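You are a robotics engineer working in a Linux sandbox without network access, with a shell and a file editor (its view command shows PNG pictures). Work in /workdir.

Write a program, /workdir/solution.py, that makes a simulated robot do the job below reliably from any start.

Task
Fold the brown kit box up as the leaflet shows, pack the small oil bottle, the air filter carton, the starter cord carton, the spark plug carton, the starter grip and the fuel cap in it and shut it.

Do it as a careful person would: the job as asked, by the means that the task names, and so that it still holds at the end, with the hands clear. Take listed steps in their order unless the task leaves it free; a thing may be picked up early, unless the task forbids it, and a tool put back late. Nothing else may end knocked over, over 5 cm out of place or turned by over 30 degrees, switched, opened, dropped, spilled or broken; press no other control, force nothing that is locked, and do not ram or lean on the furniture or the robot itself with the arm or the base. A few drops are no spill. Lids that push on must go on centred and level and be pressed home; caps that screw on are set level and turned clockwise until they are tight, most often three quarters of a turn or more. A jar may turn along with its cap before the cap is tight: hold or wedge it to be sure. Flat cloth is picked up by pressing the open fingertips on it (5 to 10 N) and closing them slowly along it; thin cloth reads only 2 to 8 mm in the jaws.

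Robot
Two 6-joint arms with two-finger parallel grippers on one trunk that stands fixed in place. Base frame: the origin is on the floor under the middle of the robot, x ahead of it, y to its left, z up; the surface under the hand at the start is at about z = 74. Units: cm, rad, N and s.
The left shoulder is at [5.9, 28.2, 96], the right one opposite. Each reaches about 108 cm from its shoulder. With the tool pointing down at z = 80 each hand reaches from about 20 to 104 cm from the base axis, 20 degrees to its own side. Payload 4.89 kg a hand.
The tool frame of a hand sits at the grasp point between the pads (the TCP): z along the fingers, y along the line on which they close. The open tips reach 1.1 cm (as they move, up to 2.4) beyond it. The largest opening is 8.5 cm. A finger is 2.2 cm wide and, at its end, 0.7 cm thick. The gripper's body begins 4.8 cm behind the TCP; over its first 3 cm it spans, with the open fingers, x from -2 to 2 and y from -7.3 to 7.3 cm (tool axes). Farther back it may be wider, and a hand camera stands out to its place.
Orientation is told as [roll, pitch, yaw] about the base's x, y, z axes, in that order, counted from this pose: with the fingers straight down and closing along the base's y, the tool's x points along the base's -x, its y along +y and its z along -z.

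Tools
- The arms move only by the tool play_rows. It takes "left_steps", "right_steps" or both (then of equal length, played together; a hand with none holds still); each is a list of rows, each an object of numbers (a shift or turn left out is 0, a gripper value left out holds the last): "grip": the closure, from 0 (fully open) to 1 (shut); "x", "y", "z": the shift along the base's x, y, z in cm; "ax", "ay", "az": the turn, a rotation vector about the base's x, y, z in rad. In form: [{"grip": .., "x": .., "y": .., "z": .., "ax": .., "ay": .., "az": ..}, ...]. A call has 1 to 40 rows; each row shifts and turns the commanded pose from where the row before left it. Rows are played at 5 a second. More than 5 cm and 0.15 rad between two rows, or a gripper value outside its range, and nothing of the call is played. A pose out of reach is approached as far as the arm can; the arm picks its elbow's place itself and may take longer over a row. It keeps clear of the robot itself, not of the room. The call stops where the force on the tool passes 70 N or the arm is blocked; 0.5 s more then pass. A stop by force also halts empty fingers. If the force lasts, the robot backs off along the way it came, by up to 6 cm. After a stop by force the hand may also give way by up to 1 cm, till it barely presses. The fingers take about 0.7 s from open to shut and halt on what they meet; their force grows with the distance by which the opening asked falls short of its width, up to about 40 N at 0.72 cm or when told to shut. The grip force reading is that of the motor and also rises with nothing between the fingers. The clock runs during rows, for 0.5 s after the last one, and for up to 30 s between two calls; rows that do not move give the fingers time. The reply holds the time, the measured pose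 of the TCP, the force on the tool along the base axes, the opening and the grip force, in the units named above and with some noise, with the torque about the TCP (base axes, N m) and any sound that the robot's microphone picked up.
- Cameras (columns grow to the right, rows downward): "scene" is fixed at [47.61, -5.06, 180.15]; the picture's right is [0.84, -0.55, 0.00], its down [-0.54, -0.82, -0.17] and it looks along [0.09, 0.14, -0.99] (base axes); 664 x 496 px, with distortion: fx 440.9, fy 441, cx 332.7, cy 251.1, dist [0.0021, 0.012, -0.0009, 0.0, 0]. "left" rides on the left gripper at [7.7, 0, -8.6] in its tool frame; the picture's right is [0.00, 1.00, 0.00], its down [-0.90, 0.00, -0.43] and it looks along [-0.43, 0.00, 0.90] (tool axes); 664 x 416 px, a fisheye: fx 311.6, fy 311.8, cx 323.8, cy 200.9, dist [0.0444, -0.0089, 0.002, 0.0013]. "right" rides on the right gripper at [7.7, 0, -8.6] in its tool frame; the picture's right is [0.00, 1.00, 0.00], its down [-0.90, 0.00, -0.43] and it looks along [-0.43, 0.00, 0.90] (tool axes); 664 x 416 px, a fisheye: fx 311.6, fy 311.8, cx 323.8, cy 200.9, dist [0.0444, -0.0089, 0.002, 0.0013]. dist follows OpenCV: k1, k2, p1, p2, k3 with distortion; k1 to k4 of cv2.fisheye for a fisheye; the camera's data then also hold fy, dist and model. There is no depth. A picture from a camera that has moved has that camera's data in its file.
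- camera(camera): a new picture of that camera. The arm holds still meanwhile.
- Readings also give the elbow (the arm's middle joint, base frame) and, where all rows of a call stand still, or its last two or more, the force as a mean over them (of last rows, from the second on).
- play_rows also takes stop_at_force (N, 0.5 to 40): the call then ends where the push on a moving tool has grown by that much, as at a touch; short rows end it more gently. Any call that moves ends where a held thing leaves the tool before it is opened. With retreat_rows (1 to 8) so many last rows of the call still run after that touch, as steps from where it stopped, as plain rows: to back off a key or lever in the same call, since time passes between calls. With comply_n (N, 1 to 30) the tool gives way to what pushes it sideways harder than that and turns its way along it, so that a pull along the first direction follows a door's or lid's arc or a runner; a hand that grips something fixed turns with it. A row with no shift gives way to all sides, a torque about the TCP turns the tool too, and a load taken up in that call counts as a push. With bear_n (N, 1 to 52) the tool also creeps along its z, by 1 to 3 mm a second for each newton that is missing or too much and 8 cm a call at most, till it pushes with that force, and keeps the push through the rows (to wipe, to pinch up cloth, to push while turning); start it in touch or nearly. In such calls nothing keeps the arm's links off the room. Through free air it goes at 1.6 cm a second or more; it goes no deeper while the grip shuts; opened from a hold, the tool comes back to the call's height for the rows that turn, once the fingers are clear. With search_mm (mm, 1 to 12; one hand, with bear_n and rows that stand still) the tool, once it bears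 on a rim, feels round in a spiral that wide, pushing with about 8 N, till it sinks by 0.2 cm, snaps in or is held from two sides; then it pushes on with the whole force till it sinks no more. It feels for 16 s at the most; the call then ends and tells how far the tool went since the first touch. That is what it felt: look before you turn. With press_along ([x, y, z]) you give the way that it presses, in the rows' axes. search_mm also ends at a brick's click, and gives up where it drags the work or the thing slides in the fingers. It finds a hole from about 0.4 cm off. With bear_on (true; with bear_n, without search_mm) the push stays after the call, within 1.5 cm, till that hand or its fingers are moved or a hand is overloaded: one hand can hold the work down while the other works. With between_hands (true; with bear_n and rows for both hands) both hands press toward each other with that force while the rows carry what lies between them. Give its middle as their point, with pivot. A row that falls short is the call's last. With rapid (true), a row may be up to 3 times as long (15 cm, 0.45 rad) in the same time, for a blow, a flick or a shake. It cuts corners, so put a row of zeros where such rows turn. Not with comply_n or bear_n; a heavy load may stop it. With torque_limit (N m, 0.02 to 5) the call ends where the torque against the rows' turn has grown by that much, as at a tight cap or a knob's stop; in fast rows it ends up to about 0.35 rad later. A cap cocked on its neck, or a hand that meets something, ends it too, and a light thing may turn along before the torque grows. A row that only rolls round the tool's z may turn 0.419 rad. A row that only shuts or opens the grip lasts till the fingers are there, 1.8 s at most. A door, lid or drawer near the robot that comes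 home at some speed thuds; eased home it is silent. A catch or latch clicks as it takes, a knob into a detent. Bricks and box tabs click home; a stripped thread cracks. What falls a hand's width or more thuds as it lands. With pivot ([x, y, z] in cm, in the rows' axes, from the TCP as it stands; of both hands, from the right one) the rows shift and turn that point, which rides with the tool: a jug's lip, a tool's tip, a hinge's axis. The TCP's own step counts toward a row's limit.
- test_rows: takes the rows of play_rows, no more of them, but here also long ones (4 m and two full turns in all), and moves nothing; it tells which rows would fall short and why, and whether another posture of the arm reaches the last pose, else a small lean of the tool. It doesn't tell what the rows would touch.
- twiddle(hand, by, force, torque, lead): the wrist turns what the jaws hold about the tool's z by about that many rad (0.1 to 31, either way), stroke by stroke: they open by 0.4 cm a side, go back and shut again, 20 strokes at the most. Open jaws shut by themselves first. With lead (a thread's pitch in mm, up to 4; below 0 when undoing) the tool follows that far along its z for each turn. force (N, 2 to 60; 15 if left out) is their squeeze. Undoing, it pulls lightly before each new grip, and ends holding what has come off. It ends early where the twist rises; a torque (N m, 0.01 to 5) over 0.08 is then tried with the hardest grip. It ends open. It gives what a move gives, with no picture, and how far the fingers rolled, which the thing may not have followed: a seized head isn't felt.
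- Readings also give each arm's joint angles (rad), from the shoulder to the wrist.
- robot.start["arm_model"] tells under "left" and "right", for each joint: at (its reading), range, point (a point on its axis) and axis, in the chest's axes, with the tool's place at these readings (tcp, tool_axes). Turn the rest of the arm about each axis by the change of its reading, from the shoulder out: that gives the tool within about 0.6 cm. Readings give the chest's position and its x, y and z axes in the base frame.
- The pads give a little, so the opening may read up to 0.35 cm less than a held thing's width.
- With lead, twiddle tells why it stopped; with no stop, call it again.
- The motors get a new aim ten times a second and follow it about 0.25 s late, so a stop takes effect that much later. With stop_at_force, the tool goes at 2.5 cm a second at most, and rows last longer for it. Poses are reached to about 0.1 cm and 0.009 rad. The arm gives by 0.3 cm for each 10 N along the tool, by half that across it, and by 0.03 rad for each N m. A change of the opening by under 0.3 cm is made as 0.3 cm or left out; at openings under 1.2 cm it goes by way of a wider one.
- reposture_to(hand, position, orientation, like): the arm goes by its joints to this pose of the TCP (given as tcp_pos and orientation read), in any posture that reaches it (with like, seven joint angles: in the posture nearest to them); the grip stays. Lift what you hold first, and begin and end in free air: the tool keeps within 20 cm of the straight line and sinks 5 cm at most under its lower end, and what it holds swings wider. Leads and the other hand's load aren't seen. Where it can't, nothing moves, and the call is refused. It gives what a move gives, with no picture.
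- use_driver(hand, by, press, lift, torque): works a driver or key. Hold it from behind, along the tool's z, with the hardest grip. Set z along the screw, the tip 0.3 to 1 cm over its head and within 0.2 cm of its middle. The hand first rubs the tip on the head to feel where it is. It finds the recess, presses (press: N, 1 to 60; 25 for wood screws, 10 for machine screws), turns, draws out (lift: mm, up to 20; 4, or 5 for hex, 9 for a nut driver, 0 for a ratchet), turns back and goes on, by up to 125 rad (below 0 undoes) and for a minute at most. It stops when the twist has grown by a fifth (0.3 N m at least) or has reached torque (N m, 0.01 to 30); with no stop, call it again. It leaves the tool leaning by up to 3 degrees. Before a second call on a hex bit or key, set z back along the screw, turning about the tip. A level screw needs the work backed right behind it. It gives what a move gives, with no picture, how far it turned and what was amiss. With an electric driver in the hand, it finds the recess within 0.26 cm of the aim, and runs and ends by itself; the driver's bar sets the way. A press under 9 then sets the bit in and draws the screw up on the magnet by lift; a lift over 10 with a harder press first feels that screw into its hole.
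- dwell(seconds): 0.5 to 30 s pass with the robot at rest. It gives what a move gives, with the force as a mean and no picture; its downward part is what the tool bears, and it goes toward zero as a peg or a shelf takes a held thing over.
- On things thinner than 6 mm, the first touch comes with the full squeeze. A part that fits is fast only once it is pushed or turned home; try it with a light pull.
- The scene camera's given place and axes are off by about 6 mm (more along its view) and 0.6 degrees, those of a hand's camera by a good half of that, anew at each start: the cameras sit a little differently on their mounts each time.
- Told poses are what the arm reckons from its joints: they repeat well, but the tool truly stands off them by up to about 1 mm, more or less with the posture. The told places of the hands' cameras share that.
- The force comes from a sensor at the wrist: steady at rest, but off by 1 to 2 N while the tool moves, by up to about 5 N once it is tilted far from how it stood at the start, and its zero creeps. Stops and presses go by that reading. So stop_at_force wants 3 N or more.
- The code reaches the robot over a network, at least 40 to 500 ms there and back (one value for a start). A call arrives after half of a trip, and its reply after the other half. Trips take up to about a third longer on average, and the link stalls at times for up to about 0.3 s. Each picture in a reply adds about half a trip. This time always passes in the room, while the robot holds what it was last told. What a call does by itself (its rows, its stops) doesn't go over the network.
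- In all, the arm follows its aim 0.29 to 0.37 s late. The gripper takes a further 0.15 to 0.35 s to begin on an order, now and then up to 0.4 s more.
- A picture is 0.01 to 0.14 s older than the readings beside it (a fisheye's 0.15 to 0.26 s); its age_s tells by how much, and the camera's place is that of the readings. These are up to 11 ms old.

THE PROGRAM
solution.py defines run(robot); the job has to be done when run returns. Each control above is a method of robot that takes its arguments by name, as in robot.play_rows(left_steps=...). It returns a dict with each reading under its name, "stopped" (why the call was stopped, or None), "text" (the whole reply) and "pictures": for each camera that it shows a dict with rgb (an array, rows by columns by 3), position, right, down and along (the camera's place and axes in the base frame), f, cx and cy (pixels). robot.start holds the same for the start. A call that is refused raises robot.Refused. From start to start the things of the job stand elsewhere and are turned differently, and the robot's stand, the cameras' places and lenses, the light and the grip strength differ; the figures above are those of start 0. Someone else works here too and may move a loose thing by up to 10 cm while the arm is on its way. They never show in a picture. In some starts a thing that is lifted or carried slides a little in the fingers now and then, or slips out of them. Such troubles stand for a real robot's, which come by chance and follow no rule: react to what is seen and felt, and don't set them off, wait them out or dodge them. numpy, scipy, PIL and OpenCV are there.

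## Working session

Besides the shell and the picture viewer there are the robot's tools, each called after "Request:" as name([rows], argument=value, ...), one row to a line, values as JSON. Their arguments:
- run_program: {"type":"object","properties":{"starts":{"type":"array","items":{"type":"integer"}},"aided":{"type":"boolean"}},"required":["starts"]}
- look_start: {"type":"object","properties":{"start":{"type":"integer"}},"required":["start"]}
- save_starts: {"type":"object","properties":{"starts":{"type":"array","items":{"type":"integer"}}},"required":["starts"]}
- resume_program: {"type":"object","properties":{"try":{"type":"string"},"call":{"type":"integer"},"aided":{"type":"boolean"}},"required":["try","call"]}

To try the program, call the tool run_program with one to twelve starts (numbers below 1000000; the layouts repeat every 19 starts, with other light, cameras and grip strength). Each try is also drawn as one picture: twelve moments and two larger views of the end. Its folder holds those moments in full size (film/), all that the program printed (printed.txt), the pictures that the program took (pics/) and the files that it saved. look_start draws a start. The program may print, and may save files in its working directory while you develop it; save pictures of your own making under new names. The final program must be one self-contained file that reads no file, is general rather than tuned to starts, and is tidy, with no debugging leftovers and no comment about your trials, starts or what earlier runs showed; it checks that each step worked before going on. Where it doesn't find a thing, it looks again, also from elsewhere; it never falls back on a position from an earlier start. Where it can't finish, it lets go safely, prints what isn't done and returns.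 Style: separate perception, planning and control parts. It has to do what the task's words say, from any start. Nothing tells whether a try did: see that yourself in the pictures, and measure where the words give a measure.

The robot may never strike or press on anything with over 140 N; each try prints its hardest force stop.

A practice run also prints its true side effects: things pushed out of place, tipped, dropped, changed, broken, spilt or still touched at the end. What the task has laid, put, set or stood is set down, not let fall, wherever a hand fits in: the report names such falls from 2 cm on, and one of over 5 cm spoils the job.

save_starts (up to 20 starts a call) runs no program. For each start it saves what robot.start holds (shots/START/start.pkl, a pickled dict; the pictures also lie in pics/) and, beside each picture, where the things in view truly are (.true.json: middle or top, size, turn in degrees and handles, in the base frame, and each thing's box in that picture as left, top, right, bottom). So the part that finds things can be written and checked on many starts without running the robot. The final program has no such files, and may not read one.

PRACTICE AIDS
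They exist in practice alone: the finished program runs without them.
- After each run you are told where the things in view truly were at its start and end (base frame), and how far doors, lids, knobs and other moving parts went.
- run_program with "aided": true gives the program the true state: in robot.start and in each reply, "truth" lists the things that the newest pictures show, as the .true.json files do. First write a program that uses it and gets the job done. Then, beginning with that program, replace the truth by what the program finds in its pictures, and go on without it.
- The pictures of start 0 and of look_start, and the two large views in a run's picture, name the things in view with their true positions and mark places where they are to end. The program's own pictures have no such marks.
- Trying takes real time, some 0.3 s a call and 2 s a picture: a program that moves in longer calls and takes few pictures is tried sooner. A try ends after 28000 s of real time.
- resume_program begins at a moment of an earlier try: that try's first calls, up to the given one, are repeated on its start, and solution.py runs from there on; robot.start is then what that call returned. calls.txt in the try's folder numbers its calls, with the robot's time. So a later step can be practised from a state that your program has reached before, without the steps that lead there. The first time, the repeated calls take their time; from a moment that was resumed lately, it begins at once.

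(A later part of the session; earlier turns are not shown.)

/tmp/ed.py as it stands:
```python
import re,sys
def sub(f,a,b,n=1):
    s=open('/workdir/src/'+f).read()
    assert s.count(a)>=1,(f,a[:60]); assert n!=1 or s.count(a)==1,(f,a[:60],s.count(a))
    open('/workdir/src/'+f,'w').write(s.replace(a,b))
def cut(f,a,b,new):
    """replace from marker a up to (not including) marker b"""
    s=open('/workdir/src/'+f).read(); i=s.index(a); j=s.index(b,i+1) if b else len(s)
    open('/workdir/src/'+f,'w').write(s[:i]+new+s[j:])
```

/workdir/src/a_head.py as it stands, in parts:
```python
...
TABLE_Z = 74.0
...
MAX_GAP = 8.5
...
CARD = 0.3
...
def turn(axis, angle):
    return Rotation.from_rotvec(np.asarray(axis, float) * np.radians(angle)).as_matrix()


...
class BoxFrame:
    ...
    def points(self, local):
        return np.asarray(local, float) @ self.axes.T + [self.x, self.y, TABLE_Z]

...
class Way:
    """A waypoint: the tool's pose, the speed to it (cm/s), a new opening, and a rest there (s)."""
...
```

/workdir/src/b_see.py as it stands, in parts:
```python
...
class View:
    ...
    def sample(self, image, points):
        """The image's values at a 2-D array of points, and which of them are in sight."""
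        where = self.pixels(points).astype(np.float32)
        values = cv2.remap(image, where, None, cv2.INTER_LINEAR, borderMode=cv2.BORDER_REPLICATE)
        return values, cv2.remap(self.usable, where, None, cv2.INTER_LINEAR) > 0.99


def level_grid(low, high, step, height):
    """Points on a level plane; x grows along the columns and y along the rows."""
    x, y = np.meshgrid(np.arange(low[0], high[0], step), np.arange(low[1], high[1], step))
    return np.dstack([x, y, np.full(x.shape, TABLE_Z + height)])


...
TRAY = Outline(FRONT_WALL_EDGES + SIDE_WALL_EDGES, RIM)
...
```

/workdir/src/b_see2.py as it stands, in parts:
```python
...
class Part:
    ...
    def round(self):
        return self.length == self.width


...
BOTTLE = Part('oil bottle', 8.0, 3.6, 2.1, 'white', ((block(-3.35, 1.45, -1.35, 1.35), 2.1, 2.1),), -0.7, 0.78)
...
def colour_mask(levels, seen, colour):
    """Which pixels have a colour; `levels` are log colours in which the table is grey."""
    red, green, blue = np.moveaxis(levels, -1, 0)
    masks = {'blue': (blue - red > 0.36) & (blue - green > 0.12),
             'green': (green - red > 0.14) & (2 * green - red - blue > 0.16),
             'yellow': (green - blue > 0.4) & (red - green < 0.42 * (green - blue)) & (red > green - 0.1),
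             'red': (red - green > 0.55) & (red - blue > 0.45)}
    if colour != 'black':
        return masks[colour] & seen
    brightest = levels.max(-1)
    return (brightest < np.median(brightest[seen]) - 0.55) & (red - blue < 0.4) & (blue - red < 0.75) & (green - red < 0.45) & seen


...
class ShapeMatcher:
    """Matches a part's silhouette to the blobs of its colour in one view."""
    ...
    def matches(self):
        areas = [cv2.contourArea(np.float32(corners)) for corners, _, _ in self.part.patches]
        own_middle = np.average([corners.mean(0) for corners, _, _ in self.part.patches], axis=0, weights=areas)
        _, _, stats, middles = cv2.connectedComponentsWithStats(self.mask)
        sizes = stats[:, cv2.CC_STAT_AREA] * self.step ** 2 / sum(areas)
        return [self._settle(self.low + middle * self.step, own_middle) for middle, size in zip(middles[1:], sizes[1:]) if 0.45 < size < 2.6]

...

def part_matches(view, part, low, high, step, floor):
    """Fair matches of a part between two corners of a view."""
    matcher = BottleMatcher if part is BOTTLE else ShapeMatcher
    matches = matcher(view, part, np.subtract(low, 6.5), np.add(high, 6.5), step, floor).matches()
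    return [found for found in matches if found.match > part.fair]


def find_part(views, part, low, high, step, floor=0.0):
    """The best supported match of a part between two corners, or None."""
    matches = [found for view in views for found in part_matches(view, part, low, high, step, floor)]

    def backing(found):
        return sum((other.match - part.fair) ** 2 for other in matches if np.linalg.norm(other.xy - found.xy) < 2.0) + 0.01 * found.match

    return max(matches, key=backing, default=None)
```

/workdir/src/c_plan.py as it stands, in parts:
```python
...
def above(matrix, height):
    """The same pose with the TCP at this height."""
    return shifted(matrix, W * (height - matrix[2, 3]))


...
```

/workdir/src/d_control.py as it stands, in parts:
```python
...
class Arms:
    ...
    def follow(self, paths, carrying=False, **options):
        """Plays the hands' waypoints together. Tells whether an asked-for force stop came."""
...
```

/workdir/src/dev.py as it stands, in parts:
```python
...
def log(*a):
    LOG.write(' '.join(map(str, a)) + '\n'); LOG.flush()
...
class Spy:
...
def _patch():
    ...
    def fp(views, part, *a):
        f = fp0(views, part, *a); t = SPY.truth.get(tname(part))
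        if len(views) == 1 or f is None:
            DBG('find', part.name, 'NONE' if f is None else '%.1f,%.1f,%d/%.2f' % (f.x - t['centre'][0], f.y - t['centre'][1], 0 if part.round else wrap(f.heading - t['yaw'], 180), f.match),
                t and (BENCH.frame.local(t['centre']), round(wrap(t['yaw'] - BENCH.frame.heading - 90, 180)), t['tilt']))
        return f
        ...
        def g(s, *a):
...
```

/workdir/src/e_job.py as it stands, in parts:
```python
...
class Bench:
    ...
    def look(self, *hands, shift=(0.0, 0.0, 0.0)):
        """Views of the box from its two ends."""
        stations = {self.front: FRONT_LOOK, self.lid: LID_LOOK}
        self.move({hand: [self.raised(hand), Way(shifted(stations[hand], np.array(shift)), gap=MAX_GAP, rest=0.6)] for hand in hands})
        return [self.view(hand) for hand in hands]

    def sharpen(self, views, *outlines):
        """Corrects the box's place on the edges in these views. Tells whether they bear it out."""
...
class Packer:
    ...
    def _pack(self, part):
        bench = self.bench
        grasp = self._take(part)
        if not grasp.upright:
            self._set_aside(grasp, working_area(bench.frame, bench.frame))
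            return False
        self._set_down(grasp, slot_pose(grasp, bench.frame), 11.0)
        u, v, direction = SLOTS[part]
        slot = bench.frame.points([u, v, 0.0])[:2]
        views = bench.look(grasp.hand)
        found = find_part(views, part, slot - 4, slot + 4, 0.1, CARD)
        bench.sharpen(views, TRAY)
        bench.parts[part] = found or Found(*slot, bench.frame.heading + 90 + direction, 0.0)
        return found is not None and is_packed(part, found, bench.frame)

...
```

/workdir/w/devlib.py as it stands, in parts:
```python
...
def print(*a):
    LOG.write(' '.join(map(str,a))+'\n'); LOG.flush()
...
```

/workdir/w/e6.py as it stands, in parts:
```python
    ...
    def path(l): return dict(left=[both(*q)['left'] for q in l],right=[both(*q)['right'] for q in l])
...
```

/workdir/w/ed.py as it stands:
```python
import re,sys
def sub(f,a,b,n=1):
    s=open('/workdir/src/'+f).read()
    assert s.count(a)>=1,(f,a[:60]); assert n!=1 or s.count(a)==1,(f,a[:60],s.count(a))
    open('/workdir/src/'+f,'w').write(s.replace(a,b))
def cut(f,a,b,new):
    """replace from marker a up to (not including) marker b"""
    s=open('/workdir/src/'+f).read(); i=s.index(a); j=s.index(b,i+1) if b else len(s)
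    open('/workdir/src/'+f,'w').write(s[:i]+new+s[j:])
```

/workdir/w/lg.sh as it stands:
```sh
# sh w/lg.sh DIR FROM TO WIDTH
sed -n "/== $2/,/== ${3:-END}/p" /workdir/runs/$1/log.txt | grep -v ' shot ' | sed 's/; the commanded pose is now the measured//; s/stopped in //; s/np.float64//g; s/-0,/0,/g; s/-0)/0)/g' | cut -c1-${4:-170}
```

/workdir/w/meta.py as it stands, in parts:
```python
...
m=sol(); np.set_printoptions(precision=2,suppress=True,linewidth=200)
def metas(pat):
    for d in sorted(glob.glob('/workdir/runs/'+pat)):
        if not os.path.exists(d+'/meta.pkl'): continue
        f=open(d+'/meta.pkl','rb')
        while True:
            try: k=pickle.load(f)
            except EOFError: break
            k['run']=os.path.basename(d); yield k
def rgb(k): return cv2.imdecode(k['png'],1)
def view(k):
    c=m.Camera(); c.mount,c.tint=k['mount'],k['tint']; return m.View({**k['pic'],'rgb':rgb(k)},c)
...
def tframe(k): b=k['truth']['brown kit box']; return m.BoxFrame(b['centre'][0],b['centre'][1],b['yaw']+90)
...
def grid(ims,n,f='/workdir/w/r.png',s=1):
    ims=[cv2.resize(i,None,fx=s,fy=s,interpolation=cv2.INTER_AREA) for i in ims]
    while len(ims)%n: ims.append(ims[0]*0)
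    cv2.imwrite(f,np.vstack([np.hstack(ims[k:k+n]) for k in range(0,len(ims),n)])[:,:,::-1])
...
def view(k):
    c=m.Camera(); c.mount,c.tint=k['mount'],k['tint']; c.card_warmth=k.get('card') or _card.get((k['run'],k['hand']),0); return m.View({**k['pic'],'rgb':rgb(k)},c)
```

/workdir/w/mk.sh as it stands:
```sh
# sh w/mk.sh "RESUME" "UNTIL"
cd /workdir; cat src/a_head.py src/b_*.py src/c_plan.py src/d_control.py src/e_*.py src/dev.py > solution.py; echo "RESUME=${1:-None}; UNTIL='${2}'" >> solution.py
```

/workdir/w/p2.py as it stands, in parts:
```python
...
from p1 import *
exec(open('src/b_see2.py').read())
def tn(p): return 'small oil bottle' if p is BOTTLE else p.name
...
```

```bash
cd /workdir; sh w/lg.sh 043_start3 fold_front crease_lid | tail -n +8; sh w/lg.sh 043_start3 crease_lid | grep -E '^(==|>>)'
```

```text
#57  173s L(-0.0,-12.9,13.7) F(1,0,0) g4.5/0 
#58  180s L(-0.1,-6.9,3.9) F(1,-1,4) g2.9/3 !! row 31 (left hand): the held thing left the tool  iw=53 wt=98 fw=90 lfe=92 rfe=92 box=(59.6, 0.4, 74.1, 179.0, 0)
#59  182s L(0.0,-6.6,3.0) F(0,2,2) g3.5/1 R(-0.2,3.5,2.8) F(3,0,35) g0.0/11 iw=50 wt=97 rfe=90 lfe=90
#60  183s L(0.0,-7.4,2.9) F(-1,-4,0) g1.9/21 iw=91 fw=89 wt=78
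#61  185s L(0.0,-7.9,2.9) F(-2,-5,0) g0.9/21 iw=109 fw=90 wt=71
#62  189s L(0.0,-7.7,12.0) F(0,0,0) g3.0/0 wt=78 iw=101 rs=90 ls=90
#63  190s L(0.1,-7.8,7.9) F(2,-1,8) g0.0/11 !! heard: click, click wt=82 iw=97
#64  193s L(0.0,-7.7,7.8) F(6,-1,19) g0.0/11 wt=86 iw=93
#65  195s L(0.1,-7.7,7.7) F(9,-1,35) g0.0/11 wt=93 iw=86
#66  199s L(0.0,-9.1,27.0) F(0,0,0) g8.5/0 
>> front 2 1.0 1.0
== crease_lid call 67 t 199 err(0.2,0.1,0.1) iw=86 wt=93 fw=90 lbe=85 rbe=85 lfe=90 rfe=90 ls=90 rs=90
== crease_lid call 67 t 199 err(0.2,0.1,0.1) iw=86 wt=93 fw=90 lbe=85 rbe=85 lfe=90 rfe=90 ls=90 rs=90
>> sharpen True err(-0.1,0.2,0.1) [1.0, 1.0]
>> open a wing []
>> open the flap []
== raise_lid call 99 t 289 err(0.1,0.2,0.1) iw=86 wt=93 fw=90 lbe=85 rbe=85 lfe=90 rfe=90 ls=90 rs=90 lf=54 rlw=99 llw=95
== pack call 103 t 311 err(0.2,0.5,0.1) iw=86 wt=93 fw=90 bw=32 lbe=85 rbe=85 lfe=90 rfe=90 ls=90 rs=90 lf=20 rlw=99 llw=95
>> sharpen True err(-0.1,0.2,0.3) [1.0]
>> find oil bottle -0.0,-0.2,1/0.97 (array([-8.1 , 44.28,  1.  ]), 60, 0)
>> inhand oil bottle [ 0.53 -0.    1.76] planned 0.7 tilt 0
>> find oil bottle -0.1,-0.3,0/0.83 (array([-4.67,  2.92,  1.3 ]), 0, 0)
>> sharpen True err(-0.1,0.1,-0.2) [1.0]
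>> find air filter carton 0.0,-0.0,0/0.97 (array([ -1.14, -29.25,   1.  ]), 41, 0)
>> find air filter carton 0.0,-0.1,-1/0.92 (array([ -7.36, -23.57,   1.  ]), 41, 0)
>> find air filter carton -0.0,0.0,0/0.96 (array([ -7.36, -23.57,   1.  ]), 41, 0)
>> inhand air filter carton [ 0.03 -0.01  1.76] planned 0.0 tilt 0
>> find air filter carton -0.2,-0.3,4/0.91 (array([6.3 , 2.61, 1.3 ]), 0, 0)
>> sharpen True err(-0.1,0.3,0.4) [1.0]
>> find starter cord carton 0.1,-0.2,0/0.93 (array([-16.73, -22.45,   1.  ]), -57, 0)
>> inhand starter cord carton [0.14 0.05 1.86] planned -0.0 tilt 0
>> find starter cord carton 0.0,-0.4,0/0.95 (array([-5.75, -3.03,  1.3 ]), 90, 0)
>> sharpen True err(-0.1,0.3,0.2) [1.0]
>> find spark plug carton -0.1,-0.2,0/0.93 (array([ 10.11, -29.97,   1.1 ]), 69, 0)
>> inhand spark plug carton [ 0.07 -0.    1.74] planned -0.0 tilt 0
>> find spark plug carton -0.0,-0.3,2/0.81 (array([ 1.83, -2.18,  1.4 ]), 90, 0)
>> sharpen True err(-0.1,0.2,0.3) [1.0]
>> find starter grip -0.0,-0.2,0/0.88 (array([-23.62,  35.07,   0.9 ]), 68, 0)
>> inhand starter grip [-0.16 -0.03  2.  ] planned 0.0 tilt 0
>> find starter grip NONE (array([ 6.04, -3.28,  1.2 ]), 90, 0)
>> sharpen True err(-0.1,0.1,0.0) [1.0]
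>> find starter grip NONE (array([ 6.01, -3.14,  1.2 ]), 90, 0)
>> find starter grip NONE (array([ 6.01, -3.14,  1.2 ]), 90, 0)
>> find starter grip NONE (array([ 6.01, -3.14,  1.2 ]), 90, 0)
>> find starter grip NONE (array([ 6.01, -3.14,  1.2 ]), 90, 0)
== FAIL pack Trouble('the starter grip was not found') iw=86 wt=93 fw=90 bw=32 lbe=85 rbe=85 lfe=90 rfe=90 box=(59.7, 0.8, 74.1, 179.0, 0) ls=90 rs=90 lf=51 rlw=99 llw=95
== END t 525 iw=86 wt=93 fw=90 bw=32 lbe=85 rbe=85 lfe=90 rfe=90 box=(59.7, 0.8, 74.1, 179.0, 0) ls=90 rs=90 lf=51 rlw=99 llw=95
```

```bash
cd /workdir; cat > /tmp/t2.py <<'EOF'
import sys; sys.path.insert(0,'/workdir/w')
from meta import *
K=[k for k in metas('043_start3') if k['step']=='pack']
print([(k['n'],k['hand'][0],k['by'][-1]) for k in K][:24])
S=[k for k in K if '_pack' in k['by'] and 'look' in ''.join(k['by'][-2:])]; I=[k for k in K if k['by'][-1]=='INHAND']
grid([rgb(S[0]),rgb(S[3]),rgb(S[4]),rgb(I[4])],2)
EOF
python /tmp/t2.py
```

```text
[(105, 'l', 'look'), (106, 'r', 'look'), (109, 'r', '_sight'), (114, 'r', 'INHAND'), (120, 'r', 'look'), (123, 'l', '_sight'), (130, 'l', '_sight'), (133, 'l', '_sight'), (138, 'l', 'INHAND'), (144, 'l', 'look'), (147, 'l', '_sight'), (152, 'l', 'INHAND'), (158, 'l', 'look'), (161, 'l', '_sight'), (166, 'l', 'INHAND'), (172, 'l', 'look'), (175, 'r', '_sight'), (180, 'r', 'INHAND'), (186, 'r', 'look'), (189, 'l', '_sight'), (192, 'l', 'look_round'), (193, 'r', 'look_round'), (195, 'l', 'look_round'), (196, 'r', 'look_round')]
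```

View /workdir/w/r.png

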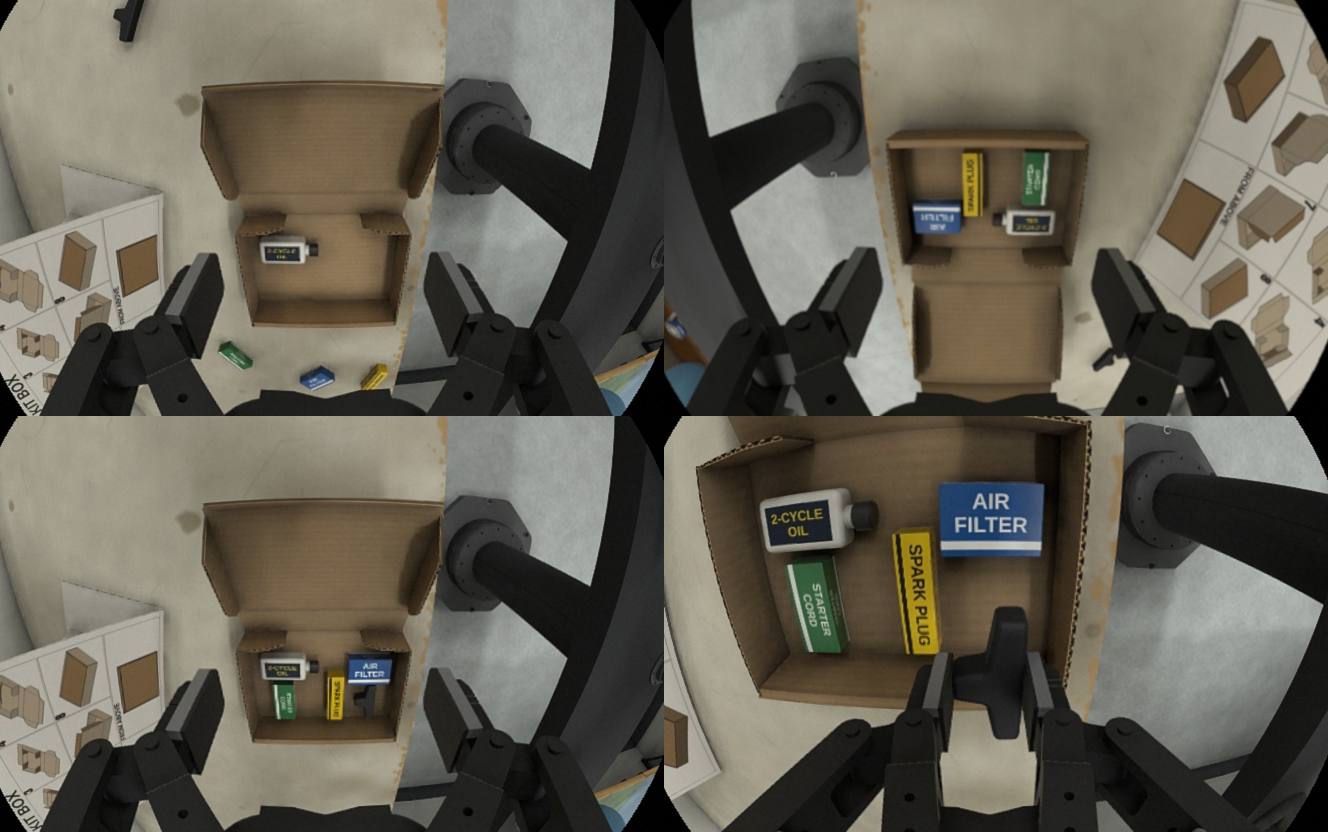

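```bash
cd /workdir; cat > /tmp/t2.py <<'EOF'
import sys; sys.path.insert(0,'/workdir/w')
from meta import *
K={k['n']:k for k in metas('043_start3')}; ims=[]
for n in (186,189,175):
    k=K[n]; v=view(k); c=np.array(k['truth']['starter grip']['centre'][:2])
    s=m.ShapeMatcher(v,m.GRIP,c-10,c+10,.06,.3 if n>180 else 0); print([(np.round(f.xy-c,1),round(f.match,2)) for f in s.matches()])
    L=s.levels; h=L.shape[0]//2; br=L.max(-1); print('median',np.median(br[s.seen]),np.percentile(br[s.seen],75),'grip',L[h-3:h+3,h-3:h+3].mean((0,1)),'card',L[h-3:h+3,h+40:h+46].mean((0,1)),L[h-3:h+3,h-46:h-40].mean((0,1)))
    im=np.clip(np.exp(L)*1.6,0,255).astype(np.uint8); im[~s.seen]//=3; ims+=[im,np.dstack([s.mask*255]*3)]
grid(ims[::2]+ims[1::2],3)
EOF
python /tmp/t2.py
```

```text
[(array([-3.4, -4. ]), 0.48)]
median 4.43396 4.815617 grip [3.87 3.92 4.03] card [4.41 4.28 4.15] [4.23 4.11 3.95]
[]
median 4.4318056 4.7833815 grip [3.77 3.8  3.92] card [4.18 4.04 3.87] [4.32 4.19 4.06]
[(array([-0. , -0.2]), 0.87)]
median 5.167217 5.193364 grip [3.89 3.94 4.05] card [5.11 5.11 5.12] [4.99 4.99 5.  ]
```

View /workdir/w/r.png

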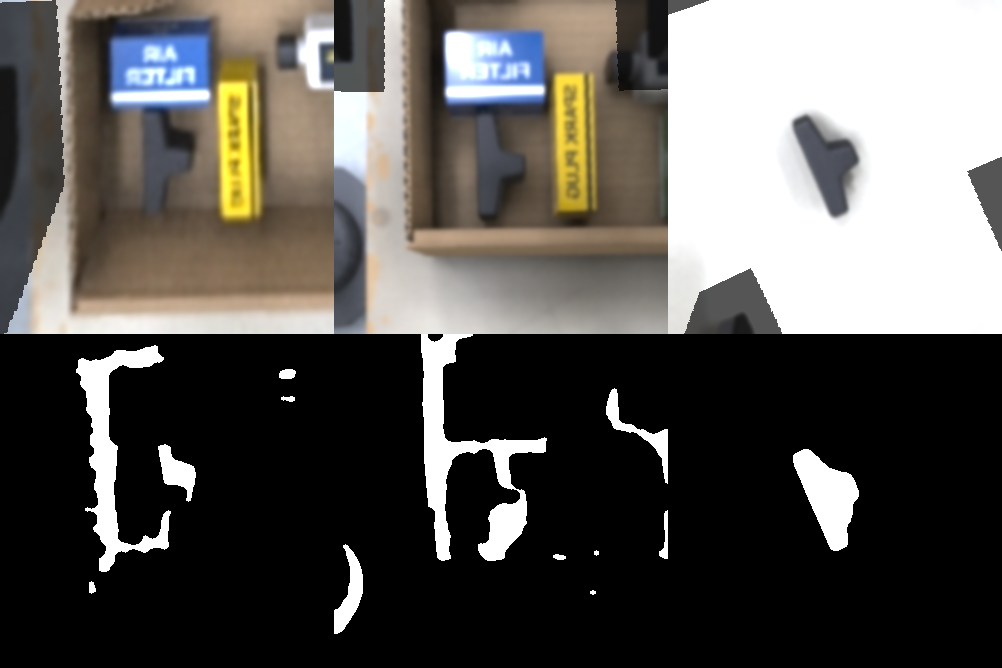

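```bash
cd /workdir; cat > /tmp/t3.py <<'EOF'
import sys; sys.path.insert(0,'/workdir/w')
from meta import *
for s in range(12):
    K=list(metas(f'042_start{s}')); tint={k['hand']:k['tint'] for k in K}; out=''
    for h in m.HANDS:
        G=[];C=[]
        for k in K:
            if k['hand']!=h: continue
            v=view(k); t=k['truth'].get('starter grip'); f=tframe(k)
            lv=lambda P:(lambda r,se:(np.log(r[se]+6)-tint[h]))(*v.sample(cv2.GaussianBlur(v.rgb,(0,0),1),P))
            if t and k['step'] in('survey','clear_working_area'):
                R=m.turn(m.W,t['yaw']); P=np.array([[(x,.9,.85) for x in np.linspace(-2,2,9)]])@R.T+t['centre']; g=lv(P)
                T=lv(m.level_grid(np.array(t['centre'][:2])-8,np.array(t['centre'][:2])+8,1,0))
                if len(g)==9 and np.linalg.norm(v.place-t['centre'])<52: G.append(np.r_[np.median(g[:,0]-g[:,2]),np.median(g[:,1]-g[:,0]),np.median(g.max(1))-np.median(T.max(1))])
            if k['step']=='crease_lid' and 'locate_box' in k['by']:
                c=lv(f.points(m.level_grid((-10,-7),(10,7),.3,-72))); d=c[:,0]-c[:,2]; C.append(np.r_[np.percentile(d,[1,10,50])])
        out+=f' {h[0]} grip {np.median(G,0) if G else ""} card {C[0] if C else ""}'
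    print(s,out)
EOF
python /tmp/t3.py
```

```text
0  l grip  card  r grip [-0.15  0.03 -0.85] card 
1  l grip  card [0.24 0.27 0.29] r grip [-0.16  0.04 -0.83] card [0.26 0.28 0.3 ]
2  l grip  card [0.26 0.28 0.3 ] r grip [-0.08  0.03 -0.74] card [0.26 0.28 0.31]
3  l grip  card  r grip [-0.14  0.03 -1.13] card 
4  l grip  card  r grip [-0.13  0.03 -1.13] card 
5  l grip  card [0.25 0.28 0.3 ] r grip [-0.13  0.04 -0.91] card [0.26 0.28 0.31]
6  l grip  card [0.28 0.29 0.31] r grip [-0.13  0.02 -0.93] card [0.27 0.29 0.31]
7  l grip  card [0.26 0.29 0.31] r grip [-0.16  0.04 -0.91] card [0.27 0.29 0.31]
8  l grip  card [0.26 0.28 0.29] r grip [-0.12  0.03 -1.11] card [0.26 0.28 0.3 ]
9  l grip  card [0.24 0.27 0.29] r grip [-0.16  0.04 -0.84] card [0.26 0.28 0.3 ]
10  l grip  card [0.25 0.28 0.3 ] r grip [-0.14  0.04 -1.14] card [0.26 0.29 0.31]
11  l grip  card [0.24 0.27 0.29] r grip [-0.16  0.04 -0.9 ] card [0.26 0.28 0.3 ]
```

```bash
cd /workdir; cat > /tmp/e1.py <<'EOF'
import sys; sys.path.insert(0,'/workdir/w')
from ed import *
sub('b_see2.py','''    return (brightest < np.median(brightest[seen]) - 0.55) & (red - blue < 0.4) & (blue - red < 0.75) & (green - red < 0.45) & seen''',
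'''    return (brightest < np.percentile(brightest[seen], 72) - 0.55) & (abs(blue - red - 0.2) < 0.32) & (green - red < 0.25) & seen''')
sub('e_job.py','''        views = bench.look(grasp.hand)
        found = find_part(views, part, slot - 4, slot + 4, 0.1, CARD)
        bench.sharpen(views, TRAY)
''','''        self.arms.follow({grasp.hand: [Way(above(self.arms.aim[grasp.hand], TABLE_Z + 15), gap=MAX_GAP, rest=0.8)]})
        views = [bench.view(grasp.hand)] + bench.look(grasp.hand)
        bench.sharpen(views[1:], TRAY)
        found = find_part(views, part, slot - 4, slot + 4, 0.08, CARD)
''')
sub('dev.py','if len(views) == 1 or','if len(views) <= 2 or')
EOF
python w/p2.py 04 2>&1 | grep -i -E 'grip|bad|miss' | tail -8; python /tmp/e1.py; python w/p2.py 04 2>&1 | tail -14 | cut -c1-220; python /tmp/t2.py; head -3 runs/043_start3/calls.txt; tail -1 runs/043_start3/calls.txt
```

```text
Traceback (most recent call last):
  File "/workdir/w/p2.py", line 10, in <module>
    a=Sighting(Vs[:6],(BLANK,),f); fit_box([a],True); [learn_tint(c,Vs[:6],e,a.frame) for c in M.values()]; t0=time.time(); o=f'{i:2d} '; o2='   '; o3='   '
                                                       ^^^^^^^^^^
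NameError: name 'learn_tint' is not defined
[(array([-0.1,  0.1]), 0.78)]
median 4.43396 4.815617 grip [3.87 3.92 4.03] card [4.41 4.28 4.15] [4.23 4.11 3.95]
[(array([-0. , -0.5]), 0.79), (array([-9.2,  5.8]), 0.0), (array([6. , 5.7]), 0.0)]
median 4.4318056 4.7833815 grip [3.77 3.8  3.92] card [4.18 4.04 3.87] [4.32 4.19 4.06]
[(array([-0. , -0.2]), 0.86)]
median 5.167217 5.193364 grip [3.89 3.94 4.05] card [5.11 5.11 5.12] [4.99 4.99 5.  ]
1 1.6 s play_rows
2 5.3 s play_rows
3 5.4 s camera
219 525.2 s camera
```

```bash
cd /workdir; sed -i 's/learn_tint/learn_colours/' w/p2.py; python w/p2.py 04 2>&1 | tail -30 | cut -c1-150; grep -E '^== (pack|raise)' runs/043_start3/log.txt | cut -c1-40; sed -n '100,104p' runs/043_start3/calls.txt
```

```text
 0 -0.1,0.1,0/0.93       0.1,0.3,-1/0.87           84 92 92 92 |0        86 82 81 85 |0            -0.0,0.1,-1/0.93      -0.1,0.1,0/0.84        1.3 0.
 2 -0.0,0.0,0/0.94       -0.1,0.0,0/0.90           86 94 94 94 |0        88 89 86 |0               -0.1,0.2,0/0.91       0.1,-0.0,0/0.87        1.2 0.
 3 -0.1,-0.2,0/0.97      -0.1,-0.1,0/0.89          83 95 96 94 |0        88 88 |0                  -0.1,-0.2,0/0.98      -0.1,-0.2,0/0.87       1.1 0.
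 5 -0.1,-0.1,0/0.95      -0.1,0.1,-1/0.90          94 95 92 |0           89 84 80 83 |0            0.1,0.2,0/0.98        0.0,0.1,0/0.82         1.1 0.
 6 -0.0,-0.1,1/0.95      -0.0,0.0,0/0.89           85 95 91 91 |0        87 88 88 89 |0            0.1,-0.1,0/0.98       -0.1,0.0,0/0.89        1.1 0.
 7 0.2,-0.1,-1/0.93      0.2,-0.2,-1/0.87          87 92 87 88 |0        84 87 84 |0               0.2,-0.0,0/0.84       none                   1.3 0.
 9 0.2,0.0,0/0.94        0.0,0.1,0/0.89            94 93 |0              88 87 87 |0               none                  -0.0,0.1,0/0.89        1.0 0.
10 -0.1,-0.1,0/0.96      0.1,0.1,-1/0.89           93 96 94 95 |0        88 88 82 |0               0.0,-0.1,0/0.97       -0.0,-0.0,0/0.86       1.1 0.
12 -0.1,0.2,0/0.92       -0.0,0.1,0/0.88           82 90 92 87 |0        85 88 88 |0               0.0,0.1,0/0.89        -0.1,0.0,0/0.87        1.1 0.
15 -0.1,-0.1,2/0.96      0.2,0.1,1/0.82            83 79 96 94 |0        81 80 |0                  0.1,-0.1,1/0.97       0.0,0.0,0/0.82         1.1 0.
16 -0.1,0.0,-1/0.95      0.0,-0.0,0/0.88           92 93 94 94 |0        83 88 |75                 -0.1,0.1,0/0.97       0.2,0.1,-2/0.79        1.3 0.
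17 0.0,-0.3,0/0.93       0.2,-0.0,1/0.86           82 93 |0              85 84 85 84 |0            -0.0,-0.0,0/0.96      -0.0,-0.1,0/0.88       1.1 0.
== raise_lid call 99 t 289 err(0.1,0.2,0
== pack call 103 t 311 err(0.2,0.5,0.1) 
100 291.8 s play_rows
101 298.5 s play_rows
102 307.2 s play_rows
103 311.1 s play_rows
104 316.3 s play_rows
```

```bash
cd /workdir; cat > /tmp/e1.py <<'EOF'
import sys; sys.path.insert(0,'/workdir/w')
from ed import *
cut('b_see2.py','def part_matches(',None,'''def find_part(views, part, low, high, step, floor=0.0):
    """The best supported match of a part between two corners, or None. In the box, among its neighbours, less will do."""
    matcher, fair = BottleMatcher if part is BOTTLE else ShapeMatcher, part.fair - (0.12 if floor else 0.0)
    matches = [found for view in views for found in matcher(view, part, np.subtract(low, 6.5), np.add(high, 6.5), step, floor).matches()
               if found.match > fair]

    def backing(found):
        return sum((other.match - fair) ** 2 for other in matches if np.linalg.norm(other.xy - found.xy) < 2.0) + 0.01 * found.match

    return max(matches, key=backing, default=None)
''')
EOF
python /tmp/e1.py; sh w/mk.sh "('043_start3','pack')"
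```

```text
(no output)
```

Request:
resume_program(try="043_start3", call=103, aided=true)

```text
start 3: the program ran to its end; ended at 558 s after 129 calls; force stops 0; side effects: none; picture: runs/044_start3/film.png
truly, at the start (base frame, cm): brown kit box middle [63.8, 0.4, 74.1], turned 175.0 degrees; small oil bottle middle [67.3, -43.8, 75.0], turned -121.0 degrees; brown kit box inside top [63.8, 0.2, 74.3], turned 175.0 degrees; air filter carton middle [61.5, 29.9, 75.0], turned -140.0 degrees; starter cord carton middle [76.8, 22.8, 75.0], turned 122.0 degrees; spark plug carton middle [50.1, 30.6, 75.1], turned 68.0 degrees; starter grip middle [83.0, -34.8, 74.9], turned 67.0 degrees; fuel cap middle [51.3, -42.6, 75.0], turned -44.0 degrees; brown kit box inner wall middle [65.2, 16.8, 74.1], turned to -0.0 degrees (shut 90.0, open 0.0); brown kit box wall top middle [65.0, 14.0, 74.1], turned to -0.0 degrees (shut 90.0, open 0.0); brown kit box front wall middle [64.7, 11.1, 74.1], turned to -0.0 degrees (shut 90.0, open 0.0); brown kit box right lid wing middle [49.8, -19.7, 74.1], turned to 0.0 degrees (shut 90.0, open 0.0); brown kit box left front ear middle [77.9, 9.9, 74.1], turned to -0.0 degrees (shut 90.0, open 0.0); brown kit box right front ear middle [51.6, 12.3, 74.1], turned to -0.0 degrees (shut 90.0, open 0.0); brown kit box lid middle [61.9, -20.4, 74.1], turned to 0.0 degrees (shut 90.0, open 0.0); brown kit box right back ear middle [49.7, -9.1, 74.1], turned to 0.0 degrees (shut 90.0, open 0.0)
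truly, at the end (base frame, cm): brown kit box wall top middle [59.9, 8.6, 79.2], turned to 93.0 degrees (shut 90.0, open 0.0); brown kit box lid middle [59.7, 0.0, 79.4], turned to 91.3 degrees (shut 90.0, open 0.0); brown kit box lid flap middle [59.9, 7.8, 77.5], turned to 88.2 degrees (shut 90.0, open 0.0); brown kit box front wall middle [59.9, 8.9, 76.7], turned to 89.5 degrees (shut 90.0, open 0.0); brown kit box inner wall middle [59.9, 8.2, 76.7], turned to 86.2 degrees (shut 90.0, open 0.0); brown kit box back wall middle [59.6, -7.5, 76.7], turned to 87.4 degrees (shut 90.0, open 0.0); brown kit box right lid wing middle [49.8, 0.6, 77.5], turned to 98.3 degrees (shut 90.0, open 0.0); brown kit box left side middle [70.4, 0.6, 76.7], turned to 89.6 degrees (shut 90.0, open 0.0); brown kit box right side middle [49.1, 0.9, 76.7], turned to 89.6 degrees (shut 90.0, open 0.0); box leaflet middle [96.6, 6.5, 87.3], turned -106.0 degrees
truly, parts that move: brown kit box inner wall turns from 90 (shut) to 0 (open) degrees: -0 at the start, -0 to 108.9 on the way, 86.2 at the end; brown kit box wall top turns from 90 (shut) to 0 (open) degrees: -0 at the start, -0 to 98 on the way, 93 at the end; brown kit box front wall turns from 90 (shut) to 0 (open) degrees: -0 at the start, -0 to 90.5 on the way, 89.5 at the end; brown kit box right lid wing turns from 90 (shut) to 0 (open) degrees: 0 at the start, 0 to 171.1 on the way, 98.3 at the end; brown kit box left front ear turns from 90 (shut) to 0 (open) degrees: -0 at the start, -0 to 91.7 on the way, 89.6 at the end; brown kit box right front ear turns from 90 (shut) to 0 (open) degrees: -0 at the start, -0 to 91.7 on the way, 89.6 at the end; brown kit box lid turns from 90 (shut) to 0 (open) degrees: 0 at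 the start, -0.4 to 91.3 on the way, 91.3 at the end; brown kit box right back ear turns from 90 (shut) to 0 (open) degrees: 0 at the start, 0 to 90 on the way, 89.4 at the end
The box is folded, packed and shut.
```

```bash
cd /workdir; sh w/lg.sh 044_start3 pack shut_lid | grep -E '^(==|>> find)' | grep -E '1\.[234] ?\]|==' | cut -c1-100; sh w/lg.sh 044_start3 shut_lid parts
```

```text
== pack call 103 t 311 err(0.2,0.5,0.1) 
>> find oil bottle -0.1,-0.2,0/0.88 (array([-4.74,  3.1 ,  1.3 ]), 0, 0)
>> find air filter carton -0.0,-0.1,0/0.96 (array([6.16, 2.33, 1.3 ]), 0, 0)
>> find starter cord carton 0.1,-0.4,0/0.95 (array([-5.81, -3.03,  1.3 ]), 90, 0)
>> find spark plug carton 0.0,-0.2,0/0.83 (array([ 1.83, -2.23,  1.4 ]), 90, 0)
>> find starter grip 0.1,-0.2,0/0.89 (array([ 6.2 , -2.99,  1.2 ]), -90, 0)
>> find fuel cap -0.1,-0.2,0/0.97 (array([-2.16, -2.36,  1.3 ]), -79, 0)
== shut_lid call 212 t 520 err(-0.0,0.1,-0.0) lf=51 rlw=99 llw=95 wt=93 fw=90 iw=86 rfe=90 bw=32 rbe
== shut_lid call 212 t 520 err(-0.0,0.1,-0.0) lf=51 rlw=99 llw=95 wt=93 fw=90 iw=86 rfe=90 bw=32 rbe=85 lbe=85 rs=90 ls=90 lfe=90
#213  523s L(0.0,-8.9,28.0) F(0,0,0) g8.5/0 R(0.1,19.5,28.0) F(0,1,0) g8.5/0 
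>> sharpen True err(-0.1,0.2,0.3) [1.0]
#216  527s L(0.0,-9.6,7.1) F(2,-3,6) g0.0/17 
#217  536s R(-0.1,6.3,8.1) F(-1,1,2) g8.3/1 lid=47 bw=90 lf=50
#218  537s R(-0.1,5.9,7.1) F(0,0,2) g8.3/1 lid=59 lbe=90
#219  539s L(-0.1,-14.0,10.8) F(1,-1,0) g0.0/17 rbe=90
#220  540s L(-0.0,-12.7,10.6) F(0,-1,0) g0.0/17 R(-0.1,5.6,6.7) F(-1,-1,2) g8.3/2 lid=65 box=(59.7, 0.9, 74.1, 179.0, 0)
#221  542s L(-0.1,-7.4,8.2) F(1,-6,0) g0.0/17 lf=111 lid=70 bw=85 lbe=89 rbe=89 box=(59.8, 0.7, 74.1, 179.0, 0)
#222  544s L(-0.0,-7.6,7.9) F(0,-4,-2) g0.0/17 R(-0.1,5.4,6.6) F(-1,2,6) g8.5/3 lf=112 lid=74 bw=86
#223  545s L(-0.1,-7.6,7.9) F(0,-5,-3) g0.0/17 R(-0.1,5.2,6.4) F(0,3,9) g8.5/4 lf=116 lid=77
#224  546s L(0.0,-7.6,7.8) F(0,-5,-5) g0.0/17 R(-0.1,5.1,6.2) F(1,4,12) g8.5/4 lf=120 lid=79
#225  548s L(-0.0,-9.9,9.0) F(0,-1,-1) g0.0/17 !! row 4 (right hand): the held thing left the tool  lf=93 lid=83 bw=87 fw=89
#226  550s L(0.0,-12.0,11.0) F(0,-2,-1) g0.0/17 R(-0.0,5.0,5.8) F(-1,1,2) g8.4/1 
#227  551s R(-0.0,4.8,5.1) F(-2,1,3) g8.3/1 bw=90 lid=89 lbe=90 rbe=90 lf=91 box=(59.7, 0.7, 74.1, 179.0, 0)
#228  552s L(-0.0,-8.6,7.3) F(3,-3,13) g0.0/16 lid=90 fw=90
#229  554s L(0.0,-8.6,16.0) F(1,-2,-1) g0.0/17 R(0.0,10.7,15.0) F(0,-1,0) g8.2/0 lf=88 bw=87 lid=91 lbe=89 rbe=89 box=(59.8, 0.8, 74.1, 179.0, 0)
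#230  558s L(-0.1,-8.9,28.0) F(0,0,0) g8.5/0 R(0.1,19.5,28.0) F(1,0,0) g8.5/0 
>> sharpen True err(0.1,0.3,-0.1) [1.0]
>> shut [(1.0), (1.0)]
== END t 558 lf=88 lid=91 rlw=99 llw=95 wt=93 fw=90 iw=86 rfe=90 box=(59.8, 0.8, 74.1, 179.0, 0) bw=87 rbe=89 lbe=89 rs=90 ls=90 lfe=90
== parts oil[-4.9, 3.3, 1.3] filt[6.2, 2.7, 1.3] cord[-5.9, -2.7, 1.3] plug[1.7, -2.0, 1.4] star[6.1, -2.9, 1.2] fuel[-2.1, -2.1, 1.3]
```

```bash
cd /workdir && ls && wc -l src/*.py && cat w/mk.sh && cat src/a_head.py && cat src/d_control.py
```

```text
pics
runs
shots
solution.py
src
start0
w
  134 src/a_head.py
  256 src/b_see.py
  191 src/b_see2.py
  415 src/c_plan.py
  102 src/d_control.py
  107 src/dev.py
  464 src/e_job.py
 1669 total
# sh w/mk.sh "RESUME" "UNTIL"
cd /workdir; cat src/a_head.py src/b_*.py src/c_plan.py src/d_control.py src/e_*.py src/dev.py > solution.py; echo "RESUME=${1:-None}; UNTIL='${2}'" >> solution.py
"""Fold the brown kit box, pack the six parts in it and shut it.

Lengths are in cm, forces in N, angles in degrees unless a name says otherwise.
The box frame has u across the box (toward the robot), v from the front wall
toward the lid and w up from the table.
"""
import re
from dataclasses import dataclass, replace
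from typing import Optional

import cv2
import numpy as np
from scipy import ndimage
from scipy.optimize import least_squares
from scipy.spatial.transform import Rotation

# ----------------------------------------------------------------------------
# Geometry
# ----------------------------------------------------------------------------

HANDS = ('left', 'right')
U, V, W = np.eye(3)
TABLE_Z = 74.0
TOOL_DOWN = np.diag([-1.0, 1.0, -1.0])
MAX_GAP = 8.5
FINGER_WIDTH, FINGER_THICK = 2.2, 0.7

CARD = 0.3
HALF_WIDTH, HALF_DEPTH, WALL = 10.65, 8.15, 5.1
EAR_V, EAR = 7.85, 5.7
WALL_TOP, INNER_WALL = 0.7, 4.95
LID_V, LID_HALF, LID = HALF_DEPTH + WALL, 10.2, 15.3
FLAP_V, FLAP, WING = LID_V + LID, 4.2, 4.2


class Trouble(Exception):
    """A step did not work out."""


class Slip(Trouble):
    """What was carried has left the fingers."""


def sind(angle):
    return np.sin(np.radians(angle))


def cosd(angle):
    return np.cos(np.radians(angle))


def heading(angle):
    return np.array([cosd(angle), sind(angle), 0.0])


def turn(axis, angle):
    return Rotation.from_rotvec(np.asarray(axis, float) * np.radians(angle)).as_matrix()


def wrap(angle, period=360.0):
    return (angle + period / 2) % period - period / 2


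def pose(position, rotation):
    matrix = np.eye(4)
    matrix[:3, :3], matrix[:3, 3] = rotation, position
    return matrix


def shifted(matrix, shift):
    return pose(matrix[:3, 3] + shift, matrix[:3, :3])


def difference(first, second):
    """The shift and the rotation vector (rad) from one pose to another."""
    return np.r_[second[:3, 3] - first[:3, 3], Rotation.from_matrix(second[:3, :3] @ first[:3, :3].T).as_rotvec()]


def between(first, second, part):
    step = difference(first, second) * part
    return pose(first[:3, 3] + step[:3], Rotation.from_rotvec(step[3:]).as_matrix() @ first[:3, :3])


def tip_reach(gap):
    """How far the fingertips stand beyond the TCP at this opening."""
    return np.sqrt(5.75 ** 2 - (gap / 2 - 0.55) ** 2) - 3.3


@dataclass(frozen=True)
class BoxFrame:
    """Where the box lies. `heading` is the direction from its front wall to its lid."""
    x: float
    y: float
    heading: float

    @property
    def side(self):
        """+1 with the lid on the robot's right, -1 (a mirrored frame) with it on its left."""
        return 1.0 if sind(self.heading) < 0 else -1.0

    @property
    def axes(self):
        v = heading(self.heading)
        return np.column_stack([self.side * np.cross(v, W), v, W])

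    @property
    def front_hand(self):
        return 'left' if self.side > 0 else 'right'

    @property
    def lid_hand(self):
        return 'right' if self.side > 0 else 'left'

    def points(self, local):
        return np.asarray(local, float) @ self.axes.T + [self.x, self.y, TABLE_Z]

    def local(self, points):
        return (np.asarray(points, float) - [self.x, self.y, TABLE_Z]) @ self.axes

    def tool_pose(self, local):
        return pose(self.points(local[:3, 3]), self.axes @ local[:3, :3] * [1, self.side, 1])

    def local_pose(self, matrix):
        return pose(self.local(matrix[:3, 3]), self.axes.T @ matrix[:3, :3] * [1, self.side, 1])


@dataclass(frozen=True)
class Way:
    """A waypoint: the tool's pose, the speed to it (cm/s), a new opening, and a rest there (s)."""
    pose: np.ndarray
    speed: float = 22.0
    gap: Optional[float] = None
    rest: float = 0.0


# ----------------------------------------------------------------------------
# Control: the arms
# ----------------------------------------------------------------------------

class Arms:
    """Turns waypoints into rows and keeps track of the readings and the commanded poses."""
    ROW_TIME, ROW_TURN, CALL_ROWS, GIVE = 0.2, 0.14, 40, 0.015

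    def __init__(self, robot):
        self.robot = robot
        self.readings = dict(robot.start)
        self.aim = {hand: self.measured(hand) for hand in HANDS}
        self.adrift = set(HANDS)
        self.clicks = 0

    def measured(self, hand):
        rotation = Rotation.from_euler('xyz', self.readings[hand + '_orientation']).as_matrix()
        return pose(self.readings[hand + '_tcp_pos'], rotation @ TOOL_DOWN)

    def force(self, hand):
        return np.array(self.readings[hand + '_contact_force'])

    def gap(self, hand):
        return self.readings[hand + '_finger_gap']

    def picture(self, hand):
        """A picture from a hand's camera, once the hand has come to rest in free air."""
        for _ in range(4):
            before = self.measured(hand)
            reply = self.robot.camera(camera=hand)
            self.readings.update(reply)
            if np.linalg.norm(difference(before, self.measured(hand))[:3]) < 0.04:
                break
        self.aim[hand] = self.measured(hand)
        return reply['pictures'][hand]

    def follow(self, paths, carrying=False, **options):
        """Plays the hands' waypoints together. Tells whether an asked-for force stop came."""
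        lines = {hand: self._samples(hand, ways) for hand, ways in paths.items()}
        while any(lines.values()):
            length = max(map(len, lines.values()))
            lines = {hand: line + [(line[-1][0], None)] * (length - len(line)) for hand, line in lines.items()}
            stop = self._play({hand: line[:self.CALL_ROWS] for hand, line in lines.items()}, options)
            if stop is None:
                self.aim.update({hand: line[:self.CALL_ROWS][-1][0] for hand, line in lines.items()})
                lines = {hand: line[self.CALL_ROWS:] for hand, line in lines.items()}
                continue
            intended, self.aim, self.adrift = self.aim, {hand: self.measured(hand) for hand in HANDS}, set(HANDS)
            if 'stop_at_force' in options and 'as was asked' in stop:
                return True
            if 'left the tool' not in stop:
                raise Trouble(stop)
            if carrying:
                raise Slip(stop)
            row = int(re.search(r'row (\d+)', stop).group(1))
            lines = {hand: self._rejoined(hand, lines.get(hand, [(intended[hand], None)] * row), row) for hand in HANDS}
        for hand in paths:
            if 'bear_n' in options:
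                self.adrift.add(hand)
                self.aim[hand] = shifted(self.measured(hand), -self.GIVE * self.force(hand))
            elif hand in self.adrift and np.linalg.norm(self.force(hand)) < 2.0:
                self.adrift.remove(hand)
                self.aim[hand] = self.measured(hand)
        return False

    def _play(self, lines, options):
        """One call of the robot. Returns why it ended early, or None."""
        reply = self.robot.play_rows(**{hand + '_steps': self._rows(hand, line) for hand, line in lines.items()}, **options)
        self.readings.update(reply)
        notes = reply['text'].splitlines()
        self.clicks += sum(note.count('click') for note in notes if note.startswith('heard'))
        return reply['stopped'] or next((note for note in notes if 'out of reach' in note), None)

    def _samples(self, hand, ways):
        """One pose and opening (or None) for each row."""
        samples, last = [], self.aim[hand]
        for way in ways:
            line = []
            for target in wrist_turn(last, way.pose):
                step = difference(last, target)
                count = int(np.ceil(max(np.linalg.norm(step[:3]) / (way.speed * self.ROW_TIME),
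                                        np.linalg.norm(step[3:]) / self.ROW_TURN, 1e-3)))
                line += [between(last, target, (k + 1) / count) for k in range(count)]
                last = target
            line += [last] * int(round(way.rest / self.ROW_TIME))
            samples += [(line[0], way.gap)] + [(matrix, None) for matrix in line[1:]]
        return samples

    def _rows(self, hand, samples):
        rows, last = [], self.aim[hand]
        for target, gap in samples:
            rows.append(dict(zip(('x', 'y', 'z', 'ax', 'ay', 'az'), difference(last, target).tolist())))
            if gap is not None:
                rows[-1]['grip'] = float(np.clip(1 - gap / MAX_GAP, 0, 1))
            last = target
        return rows

    def _rejoined(self, hand, line, done):
        """What is left of a path after a harmless stop, from where the hand stands."""
        gaps = [gap for _, gap in line[:done] if gap is not None]
        return self._samples(hand, [Way(line[done - 1][0], gap=gaps[-1] if gaps else None)]) + line[done:]
```

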